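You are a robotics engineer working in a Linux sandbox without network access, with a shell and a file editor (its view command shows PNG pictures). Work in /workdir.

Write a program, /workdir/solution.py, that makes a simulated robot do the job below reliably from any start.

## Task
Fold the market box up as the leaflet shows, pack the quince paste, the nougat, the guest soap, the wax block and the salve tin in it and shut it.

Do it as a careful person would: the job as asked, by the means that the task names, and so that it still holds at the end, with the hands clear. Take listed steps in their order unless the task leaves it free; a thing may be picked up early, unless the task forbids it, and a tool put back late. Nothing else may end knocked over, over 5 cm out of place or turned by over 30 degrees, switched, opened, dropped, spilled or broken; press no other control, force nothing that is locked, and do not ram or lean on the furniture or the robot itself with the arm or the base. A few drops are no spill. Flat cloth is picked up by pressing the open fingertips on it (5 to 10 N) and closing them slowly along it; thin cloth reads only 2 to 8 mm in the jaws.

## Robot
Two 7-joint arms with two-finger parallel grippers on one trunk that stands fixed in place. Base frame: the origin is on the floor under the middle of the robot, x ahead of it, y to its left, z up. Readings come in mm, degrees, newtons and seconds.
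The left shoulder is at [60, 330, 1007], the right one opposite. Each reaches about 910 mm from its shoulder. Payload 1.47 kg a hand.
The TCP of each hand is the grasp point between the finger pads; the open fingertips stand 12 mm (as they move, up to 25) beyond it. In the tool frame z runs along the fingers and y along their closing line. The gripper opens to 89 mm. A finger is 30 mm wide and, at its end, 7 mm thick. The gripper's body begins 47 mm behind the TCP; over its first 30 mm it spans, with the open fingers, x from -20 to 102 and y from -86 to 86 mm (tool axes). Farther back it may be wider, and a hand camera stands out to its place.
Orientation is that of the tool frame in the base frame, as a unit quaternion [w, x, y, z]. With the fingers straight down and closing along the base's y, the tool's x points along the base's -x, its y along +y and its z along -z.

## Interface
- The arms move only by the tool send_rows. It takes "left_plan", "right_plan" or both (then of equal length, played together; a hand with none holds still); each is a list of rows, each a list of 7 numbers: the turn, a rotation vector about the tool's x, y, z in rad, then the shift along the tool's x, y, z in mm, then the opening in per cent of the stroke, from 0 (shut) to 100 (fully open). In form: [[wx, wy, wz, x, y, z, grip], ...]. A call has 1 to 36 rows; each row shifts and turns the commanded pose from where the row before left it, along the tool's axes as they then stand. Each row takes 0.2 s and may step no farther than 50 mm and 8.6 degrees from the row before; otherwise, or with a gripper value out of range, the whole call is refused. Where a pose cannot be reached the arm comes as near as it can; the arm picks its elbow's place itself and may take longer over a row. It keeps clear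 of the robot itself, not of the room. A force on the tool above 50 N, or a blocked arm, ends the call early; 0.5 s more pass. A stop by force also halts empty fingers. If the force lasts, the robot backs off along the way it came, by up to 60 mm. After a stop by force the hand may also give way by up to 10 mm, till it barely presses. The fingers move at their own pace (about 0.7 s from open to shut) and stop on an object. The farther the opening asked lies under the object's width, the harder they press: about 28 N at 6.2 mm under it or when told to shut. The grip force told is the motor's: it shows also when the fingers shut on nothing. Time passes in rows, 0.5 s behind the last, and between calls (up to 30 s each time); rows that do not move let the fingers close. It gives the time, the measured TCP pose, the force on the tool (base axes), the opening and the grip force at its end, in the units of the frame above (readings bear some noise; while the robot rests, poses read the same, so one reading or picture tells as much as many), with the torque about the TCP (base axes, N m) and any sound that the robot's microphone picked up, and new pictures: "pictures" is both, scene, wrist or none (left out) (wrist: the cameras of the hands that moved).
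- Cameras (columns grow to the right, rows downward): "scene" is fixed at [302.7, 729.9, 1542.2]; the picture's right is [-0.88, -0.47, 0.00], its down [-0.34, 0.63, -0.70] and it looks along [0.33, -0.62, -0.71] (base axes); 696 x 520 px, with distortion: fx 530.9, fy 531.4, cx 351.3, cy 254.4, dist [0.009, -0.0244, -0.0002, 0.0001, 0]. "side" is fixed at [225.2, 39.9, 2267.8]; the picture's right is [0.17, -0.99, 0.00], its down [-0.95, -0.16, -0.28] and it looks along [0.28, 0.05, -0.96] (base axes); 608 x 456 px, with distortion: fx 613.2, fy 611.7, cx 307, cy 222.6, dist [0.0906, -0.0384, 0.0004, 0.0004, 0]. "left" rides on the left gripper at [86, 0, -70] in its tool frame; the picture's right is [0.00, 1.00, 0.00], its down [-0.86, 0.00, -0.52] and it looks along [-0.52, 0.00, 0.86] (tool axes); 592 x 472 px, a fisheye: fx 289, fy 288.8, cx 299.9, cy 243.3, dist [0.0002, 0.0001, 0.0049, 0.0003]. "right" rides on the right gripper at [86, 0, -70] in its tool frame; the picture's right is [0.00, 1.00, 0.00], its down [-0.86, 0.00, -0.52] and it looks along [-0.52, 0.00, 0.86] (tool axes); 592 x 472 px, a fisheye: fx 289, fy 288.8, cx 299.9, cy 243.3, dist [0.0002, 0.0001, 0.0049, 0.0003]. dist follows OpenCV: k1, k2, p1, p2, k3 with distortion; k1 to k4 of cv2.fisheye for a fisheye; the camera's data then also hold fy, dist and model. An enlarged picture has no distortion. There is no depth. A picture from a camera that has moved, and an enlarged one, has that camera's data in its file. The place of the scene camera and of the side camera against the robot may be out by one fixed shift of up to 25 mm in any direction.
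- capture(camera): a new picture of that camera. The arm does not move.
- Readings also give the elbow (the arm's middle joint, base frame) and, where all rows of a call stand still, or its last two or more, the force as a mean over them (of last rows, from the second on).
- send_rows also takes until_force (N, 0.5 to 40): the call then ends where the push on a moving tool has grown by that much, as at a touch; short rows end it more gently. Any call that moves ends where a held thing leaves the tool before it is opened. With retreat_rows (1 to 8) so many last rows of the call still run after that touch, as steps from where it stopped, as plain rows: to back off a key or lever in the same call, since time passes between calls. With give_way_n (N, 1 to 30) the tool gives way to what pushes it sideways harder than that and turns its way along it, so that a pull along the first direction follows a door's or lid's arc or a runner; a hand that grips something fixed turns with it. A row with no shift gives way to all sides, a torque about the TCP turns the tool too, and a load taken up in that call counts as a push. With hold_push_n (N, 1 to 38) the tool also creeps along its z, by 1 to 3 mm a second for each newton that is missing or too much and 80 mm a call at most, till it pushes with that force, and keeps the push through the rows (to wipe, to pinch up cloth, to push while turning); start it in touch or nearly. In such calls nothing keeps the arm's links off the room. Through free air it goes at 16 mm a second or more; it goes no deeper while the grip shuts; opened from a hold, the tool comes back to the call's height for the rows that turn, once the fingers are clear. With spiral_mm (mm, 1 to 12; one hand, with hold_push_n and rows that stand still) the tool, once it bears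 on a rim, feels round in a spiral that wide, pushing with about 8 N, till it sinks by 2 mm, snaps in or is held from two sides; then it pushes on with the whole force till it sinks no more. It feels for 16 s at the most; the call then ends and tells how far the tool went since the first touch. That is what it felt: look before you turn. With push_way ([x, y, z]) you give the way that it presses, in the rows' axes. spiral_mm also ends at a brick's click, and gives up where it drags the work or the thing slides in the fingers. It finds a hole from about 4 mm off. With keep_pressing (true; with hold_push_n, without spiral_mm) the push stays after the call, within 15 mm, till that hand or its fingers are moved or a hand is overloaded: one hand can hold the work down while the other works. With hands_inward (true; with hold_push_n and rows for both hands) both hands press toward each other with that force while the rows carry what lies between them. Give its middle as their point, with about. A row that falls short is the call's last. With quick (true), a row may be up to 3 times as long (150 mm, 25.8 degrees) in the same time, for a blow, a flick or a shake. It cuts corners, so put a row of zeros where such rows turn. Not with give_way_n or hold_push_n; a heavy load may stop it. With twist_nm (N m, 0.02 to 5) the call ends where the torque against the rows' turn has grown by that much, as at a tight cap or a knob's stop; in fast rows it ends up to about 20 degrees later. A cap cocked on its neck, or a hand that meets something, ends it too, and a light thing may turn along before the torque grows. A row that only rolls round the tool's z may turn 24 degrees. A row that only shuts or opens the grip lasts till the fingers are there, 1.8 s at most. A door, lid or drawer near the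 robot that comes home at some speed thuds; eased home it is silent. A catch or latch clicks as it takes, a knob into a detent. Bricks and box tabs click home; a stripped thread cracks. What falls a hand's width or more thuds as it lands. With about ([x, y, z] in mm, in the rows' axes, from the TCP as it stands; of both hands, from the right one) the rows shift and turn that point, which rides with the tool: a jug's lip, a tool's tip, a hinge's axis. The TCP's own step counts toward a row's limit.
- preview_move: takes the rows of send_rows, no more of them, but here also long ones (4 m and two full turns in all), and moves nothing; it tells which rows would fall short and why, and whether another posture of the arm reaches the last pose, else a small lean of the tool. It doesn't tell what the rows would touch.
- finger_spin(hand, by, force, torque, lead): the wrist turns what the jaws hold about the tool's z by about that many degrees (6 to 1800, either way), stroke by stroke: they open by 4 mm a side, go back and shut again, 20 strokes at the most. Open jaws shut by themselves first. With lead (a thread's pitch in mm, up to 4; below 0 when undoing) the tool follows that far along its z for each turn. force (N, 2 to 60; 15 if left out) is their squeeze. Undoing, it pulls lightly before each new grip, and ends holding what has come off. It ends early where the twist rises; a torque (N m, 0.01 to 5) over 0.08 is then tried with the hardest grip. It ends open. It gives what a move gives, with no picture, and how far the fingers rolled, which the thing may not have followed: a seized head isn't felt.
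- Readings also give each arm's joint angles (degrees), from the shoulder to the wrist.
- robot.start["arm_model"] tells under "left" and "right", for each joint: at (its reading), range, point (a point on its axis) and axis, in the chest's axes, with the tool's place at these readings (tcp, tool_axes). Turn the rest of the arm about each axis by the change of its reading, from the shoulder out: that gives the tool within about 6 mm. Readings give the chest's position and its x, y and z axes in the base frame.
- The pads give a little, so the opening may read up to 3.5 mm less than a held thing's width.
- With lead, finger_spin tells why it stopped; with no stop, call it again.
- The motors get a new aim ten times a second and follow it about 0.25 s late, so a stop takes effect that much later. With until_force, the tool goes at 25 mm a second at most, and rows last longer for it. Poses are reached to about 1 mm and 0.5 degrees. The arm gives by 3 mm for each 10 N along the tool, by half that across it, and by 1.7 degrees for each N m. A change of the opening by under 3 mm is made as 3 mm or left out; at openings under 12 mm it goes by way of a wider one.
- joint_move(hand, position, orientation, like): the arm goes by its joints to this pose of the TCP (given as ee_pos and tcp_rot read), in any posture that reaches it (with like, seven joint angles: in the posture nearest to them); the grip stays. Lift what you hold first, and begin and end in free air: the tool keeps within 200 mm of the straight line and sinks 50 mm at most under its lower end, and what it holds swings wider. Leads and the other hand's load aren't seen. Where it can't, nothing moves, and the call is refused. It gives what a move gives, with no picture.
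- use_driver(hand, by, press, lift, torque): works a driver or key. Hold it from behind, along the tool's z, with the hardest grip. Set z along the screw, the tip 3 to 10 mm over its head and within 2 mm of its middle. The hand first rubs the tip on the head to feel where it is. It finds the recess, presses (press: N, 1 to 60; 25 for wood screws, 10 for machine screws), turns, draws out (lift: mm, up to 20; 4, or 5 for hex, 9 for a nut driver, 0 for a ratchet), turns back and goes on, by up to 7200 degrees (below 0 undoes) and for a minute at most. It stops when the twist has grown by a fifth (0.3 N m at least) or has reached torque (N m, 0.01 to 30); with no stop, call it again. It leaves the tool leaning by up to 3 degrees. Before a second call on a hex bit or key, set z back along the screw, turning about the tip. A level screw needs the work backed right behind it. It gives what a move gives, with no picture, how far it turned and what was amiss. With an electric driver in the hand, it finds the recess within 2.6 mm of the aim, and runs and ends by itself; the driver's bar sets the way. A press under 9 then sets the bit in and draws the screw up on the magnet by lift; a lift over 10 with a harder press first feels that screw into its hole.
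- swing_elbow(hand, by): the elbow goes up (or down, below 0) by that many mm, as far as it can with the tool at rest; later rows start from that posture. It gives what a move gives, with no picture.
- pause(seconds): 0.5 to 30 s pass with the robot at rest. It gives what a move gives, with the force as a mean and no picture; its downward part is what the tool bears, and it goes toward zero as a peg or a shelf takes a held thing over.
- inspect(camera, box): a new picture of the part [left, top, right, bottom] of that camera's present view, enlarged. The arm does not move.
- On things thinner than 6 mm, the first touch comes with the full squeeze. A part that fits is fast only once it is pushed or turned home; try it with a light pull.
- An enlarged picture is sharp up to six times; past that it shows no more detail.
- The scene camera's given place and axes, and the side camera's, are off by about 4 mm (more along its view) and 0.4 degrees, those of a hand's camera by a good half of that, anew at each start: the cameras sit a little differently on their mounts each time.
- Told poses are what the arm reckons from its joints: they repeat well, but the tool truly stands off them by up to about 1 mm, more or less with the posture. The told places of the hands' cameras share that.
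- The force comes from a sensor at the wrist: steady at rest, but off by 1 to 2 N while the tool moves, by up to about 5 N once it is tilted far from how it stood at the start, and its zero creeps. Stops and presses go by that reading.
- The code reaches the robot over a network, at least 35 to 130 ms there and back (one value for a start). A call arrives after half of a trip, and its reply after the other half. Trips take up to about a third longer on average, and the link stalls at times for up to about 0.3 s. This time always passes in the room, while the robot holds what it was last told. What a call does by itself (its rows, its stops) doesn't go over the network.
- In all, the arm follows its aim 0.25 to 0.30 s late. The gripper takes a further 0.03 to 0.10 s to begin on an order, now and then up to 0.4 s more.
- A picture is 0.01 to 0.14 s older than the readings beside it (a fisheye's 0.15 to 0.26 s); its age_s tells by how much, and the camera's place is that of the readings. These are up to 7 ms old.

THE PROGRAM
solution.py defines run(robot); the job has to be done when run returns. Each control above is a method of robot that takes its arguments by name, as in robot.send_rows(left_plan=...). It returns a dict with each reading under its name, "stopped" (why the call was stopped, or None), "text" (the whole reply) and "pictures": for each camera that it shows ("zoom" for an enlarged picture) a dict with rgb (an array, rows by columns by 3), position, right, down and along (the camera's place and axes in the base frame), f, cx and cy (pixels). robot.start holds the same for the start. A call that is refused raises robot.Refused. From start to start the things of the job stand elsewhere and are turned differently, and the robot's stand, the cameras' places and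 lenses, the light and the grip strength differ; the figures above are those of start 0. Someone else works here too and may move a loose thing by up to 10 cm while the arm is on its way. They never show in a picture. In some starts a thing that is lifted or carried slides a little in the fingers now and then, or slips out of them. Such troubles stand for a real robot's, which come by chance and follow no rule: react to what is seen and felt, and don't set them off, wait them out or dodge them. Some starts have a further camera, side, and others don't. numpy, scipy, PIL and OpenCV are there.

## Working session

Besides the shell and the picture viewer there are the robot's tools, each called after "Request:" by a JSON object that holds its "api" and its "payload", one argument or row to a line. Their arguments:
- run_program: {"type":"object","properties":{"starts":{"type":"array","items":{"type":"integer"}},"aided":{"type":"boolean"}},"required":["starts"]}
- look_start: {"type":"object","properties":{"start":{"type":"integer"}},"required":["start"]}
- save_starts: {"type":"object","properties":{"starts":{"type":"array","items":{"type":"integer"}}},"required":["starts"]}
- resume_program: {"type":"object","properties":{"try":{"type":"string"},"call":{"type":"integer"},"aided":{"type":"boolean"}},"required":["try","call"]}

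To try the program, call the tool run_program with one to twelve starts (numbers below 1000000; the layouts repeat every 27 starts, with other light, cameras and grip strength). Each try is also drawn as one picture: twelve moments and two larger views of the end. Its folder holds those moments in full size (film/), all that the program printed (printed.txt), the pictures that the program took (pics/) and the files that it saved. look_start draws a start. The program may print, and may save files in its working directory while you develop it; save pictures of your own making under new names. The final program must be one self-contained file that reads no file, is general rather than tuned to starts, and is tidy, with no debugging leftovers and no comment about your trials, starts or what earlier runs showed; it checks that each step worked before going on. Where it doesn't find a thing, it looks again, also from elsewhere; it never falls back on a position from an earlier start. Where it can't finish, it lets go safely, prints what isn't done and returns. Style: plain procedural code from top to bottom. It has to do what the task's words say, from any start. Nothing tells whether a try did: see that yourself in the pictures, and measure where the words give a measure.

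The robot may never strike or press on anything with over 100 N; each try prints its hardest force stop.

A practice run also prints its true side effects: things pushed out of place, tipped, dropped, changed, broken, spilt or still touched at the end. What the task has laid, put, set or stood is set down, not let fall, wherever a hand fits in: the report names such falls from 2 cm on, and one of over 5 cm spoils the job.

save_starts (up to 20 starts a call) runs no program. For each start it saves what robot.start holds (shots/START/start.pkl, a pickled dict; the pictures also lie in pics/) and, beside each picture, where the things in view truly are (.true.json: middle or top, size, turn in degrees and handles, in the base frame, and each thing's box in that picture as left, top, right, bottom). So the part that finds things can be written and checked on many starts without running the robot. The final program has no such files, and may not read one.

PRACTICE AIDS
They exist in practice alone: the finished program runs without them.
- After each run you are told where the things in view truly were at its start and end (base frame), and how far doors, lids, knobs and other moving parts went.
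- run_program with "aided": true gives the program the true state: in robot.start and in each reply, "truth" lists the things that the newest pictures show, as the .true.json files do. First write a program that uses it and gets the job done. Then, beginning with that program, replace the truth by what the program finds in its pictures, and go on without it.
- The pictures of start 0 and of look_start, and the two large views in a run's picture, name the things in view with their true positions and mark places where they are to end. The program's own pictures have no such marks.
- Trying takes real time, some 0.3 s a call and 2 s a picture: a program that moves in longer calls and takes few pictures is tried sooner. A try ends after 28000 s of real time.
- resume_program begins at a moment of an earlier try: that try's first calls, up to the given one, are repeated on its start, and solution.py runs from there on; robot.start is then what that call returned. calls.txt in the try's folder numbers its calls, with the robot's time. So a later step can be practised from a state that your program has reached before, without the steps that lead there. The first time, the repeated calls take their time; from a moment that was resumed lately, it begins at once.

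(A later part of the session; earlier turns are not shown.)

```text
truly, parts that move: market box right side turns from 90 (shut) to 0 (open) degrees: 0 at the start, -6.6 to 138.3 on the way, 89 at the end; market box lid flap turns from 90 (shut) to 0 (open) degrees: 0 at the start, 0 to 105 on the way, 87.5 at the end; market box right back ear turns from 90 (shut) to 0 (open) degrees: 0 at the start, -4.2 to 171.1 on the way, 89.5 at the end; market box right front ear turns from 90 (shut) to 0 (open) degrees: -0 at the start, -4.2 to 168.8 on the way, 89.6 at the end; market box left lid wing turns from 90 (shut) to 0 (open) degrees: 0 at the start, -0.1 to 172 on the way, 93.1 at the end; market box lid turns from 90 (shut) to 0 (open) degrees: -0 at the start, -1.2 to 92.4 on the way, 92.4 at the end; market box right lid wing turns from 90 (shut) to 0 (open) degrees: 0 at the start, -0.1 to 172 on the way, 93.3 at the end; market box back wall turns from 90 (shut) to 0 (open) degrees: -0 at the start, -2 to 90.5 on the way, 88 at the end
The box is folded, packed and shut.

start 167: the program ran to its end; ended at 490 s after 287 calls; force stops 0; side effects: none; picture: runs/073_start167/film.png
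truly, at the start (base frame, mm): market box middle [501.0, -54.0, 741.0], turned 16.0 degrees; quince paste middle [456.0, -297.0, 750.0], turned -62.0 degrees; market box inside top [501.0, -53.0, 742.0], turned 16.0 degrees; nougat middle [710.0, -278.0, 750.0], turned 127.0 degrees; guest soap middle [573.0, -356.0, 750.0], turned 30.0 degrees; wax block middle [656.0, 241.0, 750.0], turned -156.0 degrees; salve tin middle [584.0, 390.0, 750.0], turned -83.0 degrees; market box lid middle [450.0, 126.0, 741.0], turned to -0.0 degrees (shut 90.0, open 0.0); market box back wall middle [475.0, 38.0, 741.0], turned to -0.0 degrees (shut 90.0, open 0.0); market box left lid wing middle [351.0, 102.0, 741.0], turned to 0.0 degrees (shut 90.0, open 0.0); market box lid flap middle [426.0, 210.0, 741.0], turned to 0.0 degrees (shut 90.0, open 0.0); market box right lid wing middle [547.0, 157.0, 741.0], turned to 0.0 degrees (shut 90.0, open 0.0); market box left back ear middle [368.0, 7.0, 741.0], turned to 0.0 degrees (shut 90.0, open 0.0); market box right back ear middle [582.0, 68.0, 741.0], turned to 0.0 degrees (shut 90.0, open 0.0); market box left front ear middle [421.0, -178.0, 741.0], turned to -0.0 degrees (shut 90.0, open 0.0); market box left side middle [394.0, -85.0, 741.0], turned to 0.0 degrees (shut 90.0, open 0.0)
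truly, at the end (base frame, mm): market box middle [478.0, -15.0, 741.0], turned 0.0 degrees; quince paste middle [515.0, -47.0, 752.0], turned 176.0 degrees; market box inside top [478.0, -14.0, 742.0], turned 0.0 degrees; nougat middle [437.0, -42.0, 752.0], turned 0.0 degrees; wax block middle [425.0, 9.0, 752.0], turned 179.0 degrees; salve tin middle [530.0, 7.0, 752.0], turned -86.0 degrees; market box wall top middle [477.0, -83.0, 792.0], turned to 83.8 degrees (shut 90.0, open 0.0); market box left front ear middle [421.0, -83.0, 766.0], turned to 89.6 degrees (shut 90.0, open 0.0); market box front wall middle [477.0, -86.0, 767.0], turned to 89.5 degrees (shut 90.0, open 0.0); market box inner wall middle [477.0, -80.0, 767.0], turned to 95.3 degrees (shut 90.0, open 0.0); market box lid flap middle [478.0, -76.0, 771.0], turned to 87.7 degrees (shut 90.0, open 0.0); market box right front ear middle [535.0, -83.0, 767.0], turned to 89.6 degrees (shut 90.0, open 0.0); market box back wall middle [478.0, 56.0, 767.0], turned to 87.8 degrees (shut 90.0, open 0.0); market box left back ear middle [420.0, 53.0, 766.0], turned to 90.2 degrees (shut 90.0, open 0.0); market box right back ear middle [537.0, 53.0, 767.0], turned to 89.4 degrees (shut 90.0, open 0.0); market box lid middle [478.0, -9.0, 792.0], turned to 92.1 degrees (shut 90.0, open 0.0)
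truly, parts that move: market box lid turns from 90 (shut) to 0 (open) degrees: -0 at the start, -0.7 to 92.1 on the way, 92.1 at the end; market box back wall turns from 90 (shut) to 0 (open) degrees: -0 at the start, -1.8 to 90.5 on the way, 87.8 at the end; market box left lid wing turns from 90 (shut) to 0 (open) degrees: 0 at the start, -0.1 to 172 on the way, 92.4 at the end; market box lid flap turns from 90 (shut) to 0 (open) degrees: 0 at the start, 0 to 104.2 on the way, 87.7 at the end; market box right lid wing turns from 90 (shut) to 0 (open) degrees: 0 at the start, 0 to 172 on the way, 92.9 at the end; market box left back ear turns from 90 (shut) to 0 (open) degrees: 0 at the start, -2.9 to 170.6 on the way, 90.2 at the end; market box right back ear turns from 90 (shut) to 0 (open) degrees: 0 at the start, -6.9 to 167.7 on the way, 89.4 at the end; market box left front ear turns from 90 (shut) to 0 (open) degrees: -0 at the start, -9.1 to 167.4 on the way, 89.6 at the end
The box is folded, packed and shut.

start 169: the program ran to its end; ended at 537 s after 322 calls; force stops 0; side effects: none; picture: runs/073_start169/film.png
truly, at the start (base frame, mm): market box middle [547.0, -26.0, 741.0], turned 3.0 degrees; quince paste middle [521.0, -247.0, 750.0], turned 78.0 degrees; market box inside top [547.0, -24.0, 742.0], turned 3.0 degrees; nougat middle [488.0, -377.0, 750.0], turned 101.0 degrees; guest soap middle [788.0, -285.0, 750.0], turned 64.0 degrees; wax block middle [562.0, 324.0, 750.0], turned 92.0 degrees; salve tin middle [573.0, 409.0, 750.0], turned -58.0 degrees; market box left front ear middle [440.0, -128.0, 741.0], turned to -0.0 degrees (shut 90.0, open 0.0); market box inner wall middle [554.0, -177.0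, 741.0], turned to -0.0 degrees (shut 90.0, open 0.0); market box wall top middle [553.0, -150.0, 741.0], turned to -0.0 degrees (shut 90.0, open 0.0); market box front wall middle [551.0, -122.0, 741.0], turned to -0.0 degrees (shut 90.0, open 0.0); market box left side middle [435.0, -31.0, 741.0], turned to 0.0 degrees (shut 90.0, open 0.0); market box left lid wing middle [436.0, 160.0, 741.0], turned to 0.0 degrees (shut 90.0, open 0.0); market box lid middle [538.0, 162.0, 741.0], turned to 0.0 degrees (shut 90.0, open 0.0); market box left back ear middle [431.0, 64.0, 741.0], turned to 0.0 degrees (shut 90.0, open 0.0); market box lid flap middle [533.0, 249.0, 741.0], turned to 0.0 degrees (shut 90.0, open 0.0)
truly, at the end (base frame, mm): market box middle [532.0, -14.0, 741.0], turned 0.0 degrees; quince paste middle [572.0, -45.0, 752.0], turned 178.0 degrees; market box inside top [532.0, -13.0, 742.0], turned 0.0 degrees; nougat middle [491.0, -48.0, 752.0], turned -1.0 degrees; guest soap middle [533.0, 15.0, 752.0], turned -92.0 degrees; wax block middle [480.0, 12.0, 752.0], turned 118.0 degrees; salve tin middle [584.0, 8.0, 752.0], turned -76.0 degrees; market box wall top middle [532.0, -82.0, 792.0], turned to 84.2 degrees (shut 90.0, open 0.0); market box left front ear middle [475.0, -82.0, 766.0], turned to 89.6 degrees (shut 90.0, open 0.0); market box front wall middle [532.0, -85.0, 767.0], turned to 89.5 degrees (shut 90.0, open 0.0); market box inner wall middle [532.0, -79.0, 767.0], turned to 95.0 degrees (shut 90.0, open 0.0); market box lid flap middle [532.0, -75.0, 770.0], turned to 87.1 degrees (shut 90.0, open 0.0); market box left back ear middle [474.0, 54.0, 766.0], turned to 89.5 degrees (shut 90.0, open 0.0); market box back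 wall middle [533.0, 58.0, 767.0], turned to 87.6 degrees (shut 90.0, open 0.0); market box right front ear middle [589.0, -82.0, 767.0], turned to 89.6 degrees (shut 90.0, open 0.0); market box right back ear middle [592.0, 53.0, 767.0], turned to 89.6 degrees (shut 90.0, open 0.0)
truly, parts that move: market box left front ear turns from 90 (shut) to 0 (open) degrees: -0 at the start, -6 to 168.8 on the way, 89.6 at the end; market box inner wall turns from 90 (shut) to 0 (open) degrees: -0 at the start, -0 to 107.7 on the way, 95 at the end; market box wall top turns from 90 (shut) to 0 (open) degrees: -0 at the start, -0 to 100 on the way, 84.2 at the end; market box front wall turns from 90 (shut) to 0 (open) degrees: -0 at the start, -0.7 to 91 on the way, 89.5 at the end; market box left side turns from 90 (shut) to 0 (open) degrees: 0 at the start, -0.3 to 139.4 on the way, 90.1 at the end; market box left lid wing turns from 90 (shut) to 0 (open) degrees: 0 at the start, -0.1 to 172 on the way, 92.8 at the end; market box lid turns from 90 (shut) to 0 (open) degrees: 0 at the start, -0.9 to 92.7 on the way, 92.7 at the end; market box left back ear turns from 90 (shut) to 0 (open) degrees: 0 at the start, -6 to 170.3 on the way, 89.5 at the end
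The box is folded, packed and shut.

start 170: the program ran to its end; ended at 592 s after 353 calls; force stops 0; side effects: none; picture: runs/073_start170/film.png
truly, at the start (base frame, mm): market box middle [675.0, 152.0, 741.0], turned 41.0 degrees; quince paste middle [539.0, -154.0, 750.0], turned -1.0 degrees; market box inside top [674.0, 153.0, 742.0], turned 41.0 degrees; nougat middle [671.0, -293.0, 750.0], turned -161.0 degrees; guest soap middle [830.0, -161.0, 750.0], turned 70.0 degrees; wax block middle [555.0, 451.0, 750.0], turned -24.0 degrees; salve tin middle [670.0, 522.0, 750.0], turned 84.0 degrees; market box left lid wing middle [472.0, 228.0, 741.0], turned to 0.0 degrees (shut 90.0, open 0.0); market box lid flap middle [493.0, 358.0, 741.0], turned to 0.0 degrees (shut 90.0, open 0.0); market box lid middle [551.0, 293.0, 741.0], turned to -0.0 degrees (shut 90.0, open 0.0); market box left back ear middle [528.0, 150.0, 741.0], turned to 0.0 degrees (shut 90.0, open 0.0); market box left front ear middle [655.0, 6.0, 741.0], turned to -0.0 degrees (shut 90.0, open 0.0); market box left side middle [591.0, 78.0, 741.0], turned to -0.0 degrees (shut 90.0, open 0.0); market box back wall middle [611.0, 224.0, 741.0], turned to -0.0 degrees (shut 90.0, open 0.0); market box right lid wing middle [625.0, 362.0, 741.0], turned to 0.0 degrees (shut 90.0, open 0.0)
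truly, at the end (base frame, mm): market box middle [577.0, -15.0, 741.0], turned -1.0 degrees; quince paste middle [617.0, -43.0, 752.0], turned 179.0 degrees; market box inside top [577.0, -14.0, 742.0], turned -1.0 degrees; nougat middle [539.0, -40.0, 752.0], turned 0.0 degrees; guest soap middle [578.0, 16.0, 752.0], turned -92.0 degrees; wax block middle [525.0, 12.0, 752.0], turned -63.0 degrees; salve tin middle [629.0, 8.0, 752.0], turned 67.0 degrees; market box left front ear middle [520.0, -82.0, 766.0], turned to 89.6 degrees (shut 90.0, open 0.0); market box wall top middle [577.0, -83.0, 792.0], turned to 84.1 degrees (shut 90.0, open 0.0); market box front wall middle [577.0, -86.0, 767.0], turned to 89.5 degrees (shut 90.0, open 0.0); market box inner wall middle [577.0, -80.0, 767.0], turned to 95.1 degrees (shut 90.0, open 0.0); market box lid flap middle [577.0, -76.0, 769.0], turned to 86.6 degrees (shut 90.0, open 0.0); market box left back ear middle [519.0, 54.0, 766.0], turned to 89.5 degrees (shut 90.0, open 0.0); market box back wall middle [578.0, 57.0, 767.0], turned to 87.6 degrees (shut 90.0, open 0.0); market box right front ear middle [634.0, -83.0, 767.0], turned to 89.6 degrees (shut 90.0, open 0.0); market box left side middle [491.0, -14.0, 767.0], turned to 90.4 degrees (shut 90.0, open 0.0)
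truly, parts that move: market box left lid wing turns from 90 (shut) to 0 (open) degrees: 0 at the start, -0.1 to 172 on the way, 92.8 at the end; market box lid flap turns from 90 (shut) to 0 (open) degrees: 0 at the start, 0 to 104.3 on the way, 86.6 at the end; market box lid turns from 90 (shut) to 0 (open) degrees: -0 at the start, -0.9 to 93.2 on the way, 93.2 at the end; market box left back ear turns from 90 (shut) to 0 (open) degrees: 0 at the start, -5.8 to 169.7 on the way, 89.5 at the end; market box left front ear turns from 90 (shut) to 0 (open) degrees: -0 at the start, -5.8 to 168.9 on the way, 89.6 at the end; market box left side turns from 90 (shut) to 0 (open) degrees: -0 at the start, -0.1 to 139.5 on the way, 90.4 at the end; market box back wall turns from 90 (shut) to 0 (open) degrees: -0 at the start, -1.7 to 90.5 on the way, 87.6 at the end; market box right lid wing turns from 90 (shut) to 0 (open) degrees: 0 at the start, 0 to 172 on the way, 92.6 at the end
The box is folded, packed and shut.

start 175: the program ran to its end; ended at 540 s after 304 calls; force stops 0; side effects: none; picture: runs/073_start175/film.png
truly, at the start (base frame, mm): market box middle [608.0, 203.0, 741.0], turned -160.0 degrees; quince paste middle [596.0, -115.0, 750.0], turned -62.0 degrees; market box inside top [609.0, 201.0, 742.0], turned -160.0 degrees; nougat middle [637.0, -267.0, 750.0], turned -175.0 degrees; guest soap middle [739.0, -149.0, 750.0], turned 56.0 degrees; wax block middle [732.0, 422.0, 750.0], turned -2.0 degrees; salve tin middle [575.0, 580.0, 750.0], turned 56.0 degrees; market box right front ear middle [470.0, 255.0, 741.0], turned to -0.0 degrees (shut 90.0, open 0.0); market box inner wall middle [556.0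, 345.0, 741.0], turned to -0.0 degrees (shut 90.0, open 0.0); market box wall top middle [565.0, 319.0, 741.0], turned to -0.0 degrees (shut 90.0, open 0.0); market box front wall middle [575.0, 293.0, 741.0], turned to -0.0 degrees (shut 90.0, open 0.0); market box right side middle [503.0, 164.0, 741.0], turned to 0.0 degrees (shut 90.0, open 0.0); market box right lid wing middle [579.0, -11.0, 741.0], turned to 0.0 degrees (shut 90.0, open 0.0); market box right back ear middle [537.0, 75.0, 741.0], turned to 0.0 degrees (shut 90.0, open 0.0); market box left front ear middle [679.0, 332.0, 741.0], turned to -0.0 degrees (shut 90.0, open 0.0); market box lid middle [673.0, 27.0, 741.0], turned to 0.0 degrees (shut 90.0, open 0.0)
truly, at the end (base frame, mm): market box middle [579.0, -18.0, 741.0], turned -1.0 degrees; quince paste middle [618.0, -46.0, 752.0], turned 178.0 degrees; market box inside top [579.0, -16.0, 742.0], turned -1.0 degrees; nougat middle [543.0, -49.0, 752.0], turned 0.0 degrees; guest soap middle [583.0, 13.0, 752.0], turned -92.0 degrees; wax block middle [528.0, 10.0, 752.0], turned -2.0 degrees; salve tin middle [632.0, 5.0, 752.0], turned 26.0 degrees; market box left front ear middle [520.0, -84.0, 766.0], turned to 89.6 degrees (shut 90.0, open 0.0); market box wall top middle [577.0, -86.0, 792.0], turned to 84.2 degrees (shut 90.0, open 0.0); market box front wall middle [577.0, -89.0, 767.0], turned to 89.5 degrees (shut 90.0, open 0.0); market box inner wall middle [577.0, -83.0, 767.0], turned to 95.0 degrees (shut 90.0, open 0.0); market box lid flap middle [577.0, -79.0, 769.0], turned to 86.9 degrees (shut 90.0, open 0.0); market box left back ear middle [522.0, 51.0, 766.0], turned to 89.5 degrees (shut 90.0, open 0.0);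 market box back wall middle [580.0, 54.0, 767.0], turned to 87.6 degrees (shut 90.0, open 0.0); market box right front ear middle [634.0, -87.0, 767.0], turned to 89.6 degrees (shut 90.0, open 0.0); market box left side middle [493.0, -16.0, 767.0], turned to 90.1 degrees (shut 90.0, open 0.0)
truly, parts that move: market box right front ear turns from 90 (shut) to 0 (open) degrees: -0 at the start, -3 to 172 on the way, 89.6 at the end; market box inner wall turns from 90 (shut) to 0 (open) degrees: -0 at the start, -0 to 107.5 on the way, 95 at the end; market box wall top turns from 90 (shut) to 0 (open) degrees: -0 at the start, -0 to 99.8 on the way, 84.2 at the end; market box front wall turns from 90 (shut) to 0 (open) degrees: -0 at the start, -0.7 to 91 on the way, 89.5 at the end; market box right side turns from 90 (shut) to 0 (open) degrees: 0 at the start, 0 to 137.5 on the way, 88.9 at the end; market box right lid wing turns from 90 (shut) to 0 (open) degrees: 0 at the start, 0 to 172 on the way, 92.7 at the end; market box right back ear turns from 90 (shut) to 0 (open) degrees: 0 at the start, -3 to 170.6 on the way, 89.6 at the end; market box left front ear turns from 90 (shut) to 0 (open) degrees: -0 at the start, -4.5 to 170.7 on the way, 89.6 at the end
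The box is folded, packed and shut.

start 176: the program ran to its end; ended at 530 s after 313 calls; force stops 0; side effects: none; picture: runs/073_start176/film.png
truly, at the start (base frame, mm): market box middle [589.0, 50.0, 741.0], turned -12.0 degrees; quince paste middle [669.0, -251.0, 750.0], turned -2.0 degrees; market box inside top [589.0, 51.0, 742.0], turned -12.0 degrees; nougat middle [545.0, -330.0, 750.0], turned -72.0 degrees; guest soap middle [769.0, -348.0, 750.0], turned -11.0 degrees; wax block middle [784.0, 370.0, 750.0], turned -107.0 degrees; salve tin middle [639.0, 387.0, 750.0], turned 86.0 degrees; market box left back ear middle [499.0, 166.0, 741.0], turned to 0.0 degrees (shut 90.0, open 0.0); market box left side middle [479.0, 73.0, 741.0], turned to -0.0 degrees (shut 90.0, open 0.0); market box left lid wing middle [529.0, 258.0, 741.0], turned to 0.0 degrees (shut 90.0, open 0.0); market box back wall middle [608.0, 144.0, 741.0], turned to -0.0 degrees (shut 90.0, open 0.0); market box left front ear middle [460.0, -22.0, 741.0], turned to -0.0 degrees (shut 90.0, open 0.0); market box lid middle [627.0, 233.0, 741.0], turned to 0.0 degrees (shut 90.0, open 0.0); market box inner wall middle [557.0, -99.0, 741.0], turned to -0.0 degrees (shut 90.0, open 0.0); market box front wall middle [569.0, -44.0, 741.0], turned to -0.0 degrees (shut 90.0, open 0.0); market box lid flap middle [645.0, 319.0, 741.0], turned to 0.0 degrees (shut 90.0, open 0.0)
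truly, at the end (base frame, mm): market box middle [577.0, -16.0, 741.0], turned 0.0 degrees; quince paste middle [614.0, -47.0, 752.0], turned 179.0 degrees; market box inside top [577.0, -15.0, 742.0], turned 0.0 degrees; nougat middle [538.0, -46.0, 752.0], turned -179.0 degrees; guest soap middle [577.0, 12.0, 752.0], turned 90.0 degrees; wax block middle [528.0, 8.0, 752.0], turned -121.0 degrees; salve tin middle [631.0, 7.0, 752.0], turned 83.0 degrees; market box left front ear middle [520.0, -84.0, 766.0], turned to 89.6 degrees (shut 90.0, open 0.0); market box wall top middle [576.0, -84.0, 792.0], turned to 84.2 degrees (shut 90.0, open 0.0); market box front wall middle [576.0, -87.0, 767.0], turned to 89.5 degrees (shut 90.0, open 0.0); market box inner wall middle [576.0, -81.0, 767.0], turned to 94.9 degrees (shut 90.0, open 0.0); market box lid flap middle [576.0, -77.0, 770.0], turned to 87.1 degrees (shut 90.0, open 0.0); market box left back ear middle [519.0, 52.0, 766.0], turned to 89.5 degrees (shut 90.0, open 0.0); market box back wall middle [577.0, 56.0, 767.0], turned to 87.6 degrees (shut 90.0, open 0.0); market box right front ear middle [634.0, -84.0, 767.0], turned to 89.6 degrees (shut 90.0, open 0.0); market box left side middle [491.0, -16.0, 767.0], turned to 90.4 degrees (shut 90.0, open 0.0)
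truly, parts that move: market box left back ear turns from 90 (shut) to 0 (open) degrees: 0 at the start, -6 to 169.1 on the way, 89.5 at the end; market box left side turns from 90 (shut) to 0 (open) degrees: -0 at the start, -0 to 139.4 on the way, 90.4 at the end; market box left lid wing turns from 90 (shut) to 0 (open) degrees: 0 at the start, -0.1 to 172 on the way, 93.5 at the end; market box back wall turns from 90 (shut) to 0 (open) degrees: -0 at the start, -1.8 to 90.5 on the way, 87.6 at the end; market box left front ear turns from 90 (shut) to 0 (open) degrees: -0 at the start, -6 to 167.8 on the way, 89.6 at the end; market box lid turns from 90 (shut) to 0 (open) degrees: 0 at the start, -1 to 92.7 on the way, 92.7 at the end; market box inner wall turns from 90 (shut) to 0 (open) degrees: -0 at the start, -0.1 to 107 on the way, 94.9 at the end; market box front wall turns from 90 (shut) to 0 (open) degrees: -0 at the start, -0.8 to 90.9 on the way, 89.5 at the end
The box is folded, packed and shut.

start 180: the program ran to its end; ended at 519 s after 301 calls; force stops 0; side effects: none; picture: runs/073_start180/film.png
truly, at the start (base frame, mm): market box middle [638.0, -48.0, 741.0], turned 23.0 degrees; quince paste middle [481.0, -328.0, 750.0], turned 54.0 degrees; market box inside top [637.0, -46.0, 742.0], turned 23.0 degrees; nougat middle [750.0, -278.0, 750.0], turned 94.0 degrees; guest soap middle [584.0, -288.0, 750.0], turned 169.0 degrees; wax block middle [494.0, 294.0, 750.0], turned -84.0 degrees; salve tin middle [769.0, 340.0, 750.0], turned -170.0 degrees; market box left lid wing middle [469.0, 88.0, 741.0], turned to 0.0 degrees (shut 90.0, open 0.0); market box lid middle [564.0, 125.0, 741.0], turned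 to 0.0 degrees (shut 90.0, open 0.0); market box left back ear middle [498.0, -4.0, 741.0], turned to 0.0 degrees (shut 90.0, open 0.0); market box lid flap middle [529.0, 205.0, 741.0], turned to 0.0 degrees (shut 90.0, open 0.0); market box back wall middle [600.0, 40.0, 741.0], turned to -0.0 degrees (shut 90.0, open 0.0); market box right lid wing middle [656.0, 167.0, 741.0], turned to 0.0 degrees (shut 90.0, open 0.0); market box left side middle [535.0, -92.0, 741.0], turned to -0.0 degrees (shut 90.0, open 0.0); market box right back ear middle [702.0, 84.0, 741.0], turned to 0.0 degrees (shut 90.0, open 0.0); market box right side middle [740.0, -4.0, 741.0], turned to -0.0 degrees (shut 90.0, open 0.0)
truly, at the end (base frame, mm): market box middle [527.0, -16.0, 741.0], turned -1.0 degrees; quince paste middle [564.0, -46.0, 752.0], turned 177.0 degrees; market box inside top [527.0, -15.0, 742.0], turned -1.0 degrees; nougat middle [487.0, -48.0, 752.0], turned -178.0 degrees; guest soap middle [526.0, 13.0, 752.0], turned -91.0 degrees; salve tin middle [579.0, 6.0, 752.0], turned -175.0 degrees; market box wall top middle [526.0, -84.0, 792.0], turned to 84.1 degrees (shut 90.0, open 0.0); market box left front ear middle [469.0, -84.0, 766.0], turned to 89.6 degrees (shut 90.0, open 0.0); market box front wall middle [526.0, -87.0, 767.0], turned to 89.5 degrees (shut 90.0, open 0.0); market box inner wall middle [526.0, -81.0, 767.0], turned to 95.0 degrees (shut 90.0, open 0.0); market box lid flap middle [526.0, -77.0, 769.0], turned to 87.0 degrees (shut 90.0, open 0.0); market box left back ear middle [469.0, 52.0, 766.0], turned to 90.1 degrees (shut 90.0, open 0.0); market box right front ear middle [583.0, -85.0, 767.0], turned to 89.6 degrees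 (shut 90.0, open 0.0); market box back wall middle [527.0, 55.0, 767.0], turned to 87.8 degrees (shut 90.0, open 0.0); market box left lid wing middle [445.0, -12.0, 772.0], turned to 92.8 degrees (shut 90.0, open 0.0); market box left side middle [440.0, -15.0, 767.0], turned to 89.9 degrees (shut 90.0, open 0.0)
truly, parts that move: market box left lid wing turns from 90 (shut) to 0 (open) degrees: 0 at the start, -0.2 to 172 on the way, 92.8 at the end; market box lid turns from 90 (shut) to 0 (open) degrees: 0 at the start, -0.7 to 92.8 on the way, 92.8 at the end; market box left back ear turns from 90 (shut) to 0 (open) degrees: 0 at the start, -3.5 to 170.4 on the way, 90.1 at the end; market box lid flap turns from 90 (shut) to 0 (open) degrees: 0 at the start, 0 to 107.7 on the way, 87 at the end; market box back wall turns from 90 (shut) to 0 (open) degrees: -0 at the start, -1.7 to 90.5 on the way, 87.8 at the end; market box right lid wing turns from 90 (shut) to 0 (open) degrees: 0 at the start, -0.1 to 172 on the way, 92.9 at the end; market box left side turns from 90 (shut) to 0 (open) degrees: -0 at the start, -0.2 to 137.8 on the way, 89.9 at the end; market box right back ear turns from 90 (shut) to 0 (open) degrees: 0 at the start, -5.3 to 169.9 on the way, 89.4 at the end
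The box is folded, packed and shut.

start 182: the program ran to its end; ended at 590 s after 358 calls; force stops 0; side effects: none; picture: runs/073_start182/film.png
truly, at the start (base frame, mm): market box middle [619.0, -78.0, 741.0], turned 4.0 degrees; quince paste middle [655.0, -290.0, 750.0], turned -158.0 degrees; market box inside top [619.0, -76.0, 742.0], turned 4.0 degrees; nougat middle [726.0, -388.0, 750.0], turned 97.0 degrees; guest soap middle [780.0, -294.0, 750.0], turned -112.0 degrees; wax block middle [674.0, 285.0, 750.0], turned 173.0 degrees; salve tin middle [833.0, 276.0, 750.0], turned 157.0 degrees; market box left lid wing middle [504.0, 105.0, 741.0], turned to 0.0 degrees (shut 90.0, open 0.0); market box left back ear middle [501.0, 9.0, 741.0], turned to 0.0 degrees (shut 90.0, open 0.0); market box lid middle [605.0, 109.0, 741.0], turned to 0.0 degrees (shut 90.0, open 0.0); market box back wall middle [612.0, 18.0, 741.0], turned to -0.0 degrees (shut 90.0, open 0.0); market box left side middle [508.0, -86.0, 741.0], turned to -0.0 degrees (shut 90.0, open 0.0); market box lid flap middle [599.0, 196.0, 741.0], turned to 0.0 degrees (shut 90.0, open 0.0); market box right lid wing middle [706.0, 120.0, 741.0], turned to 0.0 degrees (shut 90.0, open 0.0); market box right back ear middle [723.0, 25.0, 741.0], turned to 0.0 degrees (shut 90.0, open 0.0); market box left front ear middle [515.0, -183.0, 741.0], turned to -0.0 degrees (shut 90.0, open 0.0)
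truly, at the end (base frame, mm): market box middle [629.0, -15.0, 741.0], turned -1.0 degrees; quince paste middle [666.0, -46.0, 752.0], turned -2.0 degrees; market box inside top [629.0, -13.0, 742.0], turned -1.0 degrees; nougat middle [588.0, -42.0, 752.0], turned -1.0 degrees; guest soap middle [629.0, 14.0, 752.0], turned 88.0 degrees; wax block middle [577.0, 9.0, 752.0], turned 178.0 degrees; salve tin middle [680.0, 7.0, 752.0], turned 151.0 degrees; market box left front ear middle [570.0, -81.0, 766.0], turned to 89.6 degrees (shut 90.0, open 0.0); market box wall top middle [627.0, -83.0, 792.0], turned to 84.1 degrees (shut 90.0, open 0.0); market box left back ear middle [572.0, 55.0, 766.0], turned to 89.5 degrees (shut 90.0, open 0.0); market box front wall middle [627.0, -86.0, 767.0], turned to 89.5 degrees (shut 90.0, open 0.0); market box inner wall middle [627.0, -79.0, 767.0], turned to 95.1 degrees (shut 90.0, open 0.0); market box lid flap middle [627.0, -76.0, 771.0], turned to 87.8 degrees (shut 90.0, open 0.0); market box back wall middle [631.0, 57.0, 767.0], turned to 87.9 degrees (shut 90.0, open 0.0); market box left side middle [543.0, -13.0, 767.0], turned to 90.1 degrees (shut 90.0, open 0.0); market box left lid wing middle [548.0, -10.0, 773.0], turned to 93.2 degrees (shut 90.0, open 0.0)
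truly, parts that move: market box left lid wing turns from 90 (shut) to 0 (open) degrees: 0 at the start, -0.1 to 172 on the way, 93.2 at the end; market box left back ear turns from 90 (shut) to 0 (open) degrees: 0 at the start, -3.2 to 169.6 on the way, 89.5 at the end; market box lid turns from 90 (shut) to 0 (open) degrees: 0 at the start, -0.8 to 92 on the way, 92 at the end; market box back wall turns from 90 (shut) to 0 (open) degrees: -0 at the start, -1.8 to 90.5 on the way, 87.9 at the end; market box left side turns from 90 (shut) to 0 (open) degrees: -0 at the start, -0.9 to 137.6 on the way, 90.1 at the end; market box lid flap turns from 90 (shut) to 0 (open) degrees: 0 at the start, 0 to 105.7 on the way, 87.8 at the end; market box right lid wing turns from 90 (shut) to 0 (open) degrees: 0 at the start, -0.1 to 172 on the way, 93.9 at the end; market box right back ear turns from 90 (shut) to 0 (open) degrees: 0 at the start, -4.2 to 170.1 on the way, 89.4 at the end
The box is folded, packed and shut.

start 187: the program ran to its end; ended at 504 s after 298 calls; force stops 0; side effects: none; picture: runs/073_start187/film.png
truly, at the start (base frame, mm): market box middle [588.0, 154.0, 741.0], turned -158.0 degrees; quince paste middle [433.0, -95.0, 750.0], turned -101.0 degrees; market box inside top [589.0, 153.0, 742.0], turned -158.0 degrees; nougat middle [447.0, -215.0, 750.0], turned -50.0 degrees; guest soap middle [691.0, -235.0, 750.0], turned 102.0 degrees; wax block middle [737.0, 335.0, 750.0], turned -62.0 degrees; salve tin middle [519.0, 494.0, 750.0], turned 31.0 degrees; market box inner wall middle [531.0, 295.0, 741.0], turned to -0.0 degrees (shut 90.0, open 0.0); market box right front ear middle [448.0,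 202.0, 741.0], turned to -0.0 degrees (shut 90.0, open 0.0); market box wall top middle [541.0, 269.0, 741.0], turned to -0.0 degrees (shut 90.0, open 0.0); market box right lid wing middle [565.0, -61.0, 741.0], turned to 0.0 degrees (shut 90.0, open 0.0); market box front wall middle [552.0, 243.0, 741.0], turned to -0.0 degrees (shut 90.0, open 0.0); market box right back ear middle [521.0, 24.0, 741.0], turned to 0.0 degrees (shut 90.0, open 0.0); market box right side middle [484.0, 112.0, 741.0], turned to -0.0 degrees (shut 90.0, open 0.0); market box left front ear middle [655.0, 286.0, 741.0], turned to -0.0 degrees (shut 90.0, open 0.0); market box lid middle [658.0, -19.0, 741.0], turned to 0.0 degrees (shut 90.0, open 0.0)
truly, at the end (base frame, mm): market box middle [481.0, -15.0, 741.0], turned -1.0 degrees; quince paste middle [518.0, -44.0, 752.0], turned -2.0 degrees; market box inside top [481.0, -14.0, 742.0], turned -1.0 degrees; nougat middle [440.0, -45.0, 752.0], turned -180.0 degrees; guest soap middle [483.0, 14.0, 752.0], turned -93.0 degrees; wax block middle [430.0, 11.0, 752.0], turned -61.0 degrees; salve tin middle [534.0, 6.0, 752.0], turned 12.0 degrees; market box wall top middle [480.0, -83.0, 792.0], turned to 84.0 degrees (shut 90.0, open 0.0); market box left front ear middle [422.0, -82.0, 766.0], turned to 89.6 degrees (shut 90.0, open 0.0); market box front wall middle [479.0, -86.0, 767.0], turned to 89.5 degrees (shut 90.0, open 0.0); market box inner wall middle [480.0, -80.0, 767.0], turned to 95.1 degrees (shut 90.0, open 0.0); market box lid flap middle [480.0, -76.0, 770.0], turned to 87.0 degrees (shut 90.0, open 0.0); market box right front ear middle [537.0, -84.0, 767.0], turned to 89.6 degrees (shut 90.0, open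 0.0); market box left back ear middle [423.0, 54.0, 766.0], turned to 89.5 degrees (shut 90.0, open 0.0); market box back wall middle [482.0, 56.0, 767.0], turned to 87.6 degrees (shut 90.0, open 0.0); market box right back ear middle [541.0, 51.0, 767.0], turned to 90.0 degrees (shut 90.0, open 0.0)
truly, parts that move: market box inner wall turns from 90 (shut) to 0 (open) degrees: -0 at the start, -0 to 107.9 on the way, 95.1 at the end; market box right front ear turns from 90 (shut) to 0 (open) degrees: -0 at the start, -3.9 to 171.1 on the way, 89.6 at the end; market box wall top turns from 90 (shut) to 0 (open) degrees: -0 at the start, -0 to 100 on the way, 84 at the end; market box right lid wing turns from 90 (shut) to 0 (open) degrees: 0 at the start, 0 to 172 on the way, 92.3 at the end; market box front wall turns from 90 (shut) to 0 (open) degrees: -0 at the start, -0.7 to 90.9 on the way, 89.5 at the end; market box right back ear turns from 90 (shut) to 0 (open) degrees: 0 at the start, -3.8 to 168.3 on the way, 90 at the end; market box right side turns from 90 (shut) to 0 (open) degrees: -0 at the start, -0 to 138.1 on the way, 88.9 at the end; market box left front ear turns from 90 (shut) to 0 (open) degrees: -0 at the start, -4.4 to 170.1 on the way, 89.6 at the end
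The box is folded, packed and shut.

start 188: the program ran to its end; ended at 480 s after 277 calls; force stops 0; side effects: none; picture: runs/073_start188/film.png
truly, at the start (base frame, mm): market box middle [588.0, -37.0, 741.0], turned -31.0 degrees; quince paste middle [570.0, -400.0, 750.0], turned -169.0 degrees; market box inside top [588.0, -36.0, 742.0], turned -31.0 degrees; nougat middle [561.0, -321.0, 750.0], turned 38.0 degrees; guest soap middle [671.0, -306.0, 750.0], turned 59.0 degrees; wax block middle [595.0, 292.0, 750.0], turned -64.0 degrees; salve tin middle [498.0, 278.0, 750.0], turned -126.0 degrees; market box left back ear middle [541.0, 102.0, 741.0], turned to 0.0 degrees (shut 90.0, open 0.0); market box left side middle [492.0, 20.0, 741.0], turned to -0.0 degrees (shut 90.0, open 0.0); market box left lid wing middle [598.0, 179.0, 741.0], turned to 0.0 degrees (shut 90.0, open 0.0); market box back wall middle [637.0, 45.0, 741.0], turned to -0.0 degrees (shut 90.0, open 0.0); market box lid middle [683.0, 124.0, 741.0], turned to 0.0 degrees (shut 90.0, open 0.0); market box left front ear middle [442.0, -64.0, 741.0], turned to -0.0 degrees (shut 90.0, open 0.0); market box inner wall middle [510.0, -168.0, 741.0], turned to -0.0 degrees (shut 90.0, open 0.0); market box wall top middle [524.0, -144.0, 741.0], turned to -0.0 degrees (shut 90.0, open 0.0); market box lid flap middle [728.0, 199.0, 741.0], turned to 0.0 degrees (shut 90.0, open 0.0)
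truly, at the end (base frame, mm): market box middle [527.0, -16.0, 741.0], turned 0.0 degrees; quince paste middle [567.0, -45.0, 752.0], turned 1.0 degrees; market box inside top [527.0, -15.0, 742.0], turned 0.0 degrees; nougat middle [488.0, -44.0, 752.0], turned 180.0 degrees; guest soap middle [528.0, 13.0, 752.0], turned -91.0 degrees; wax block middle [474.0, 9.0, 752.0], turned -61.0 degrees; salve tin middle [580.0, 7.0, 752.0], turned -128.0 degrees; market box wall top middle [527.0, -84.0, 792.0], turned to 83.6 degrees (shut 90.0, open 0.0); market box left front ear middle [470.0, -84.0, 766.0], turned to 89.6 degrees (shut 90.0, open 0.0); market box front wall middle [527.0, -87.0, 767.0], turned to 89.5 degrees (shut 90.0, open 0.0); market box inner wall middle [527.0, -81.0, 768.0], turned to 95.5 degrees (shut 90.0, open 0.0); market box lid flap middle [527.0, -77.0, 770.0], turned to 87.1 degrees (shut 90.0, open 0.0); market box left back ear middle [468.0, 52.0, 766.0], turned to 89.5 degrees (shut 90.0, open 0.0); market box right front ear middle [584.0, -84.0, 767.0], turned to 89.6 degrees (shut 90.0, open 0.0); market box back wall middle [527.0, 56.0, 767.0], turned to 87.6 degrees (shut 90.0, open 0.0); market box left lid wing middle [445.0, -13.0, 772.0], turned to 92.6 degrees (shut 90.0, open 0.0)
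truly, parts that move: market box left back ear turns from 90 (shut) to 0 (open) degrees: 0 at the start, -5.2 to 170.4 on the way, 89.5 at the end; market box left side turns from 90 (shut) to 0 (open) degrees: -0 at the start, -0 to 138.8 on the way, 89.8 at the end; market box left lid wing turns from 90 (shut) to 0 (open) degrees: 0 at the start, 0 to 172 on the way, 92.6 at the end; market box back wall turns from 90 (shut) to 0 (open) degrees: -0 at the start, -1.8 to 90.5 on the way, 87.6 at the end; market box lid turns from 90 (shut) to 0 (open) degrees: 0 at the start, -0.9 to 92.7 on the way, 92.7 at the end; market box left front ear turns from 90 (shut) to 0 (open) degrees: -0 at the start, -5.2 to 168.8 on the way, 89.6 at the end; market box inner wall turns from 90 (shut) to 0 (open) degrees: -0 at the start, -0.1 to 108 on the way, 95.5 at the end; market box wall top turns from 90 (shut) to 0 (open) degrees: -0 at the start, -0.1 to 99.6 on the way, 83.6 at the end
The box is folded, packed and shut.
```

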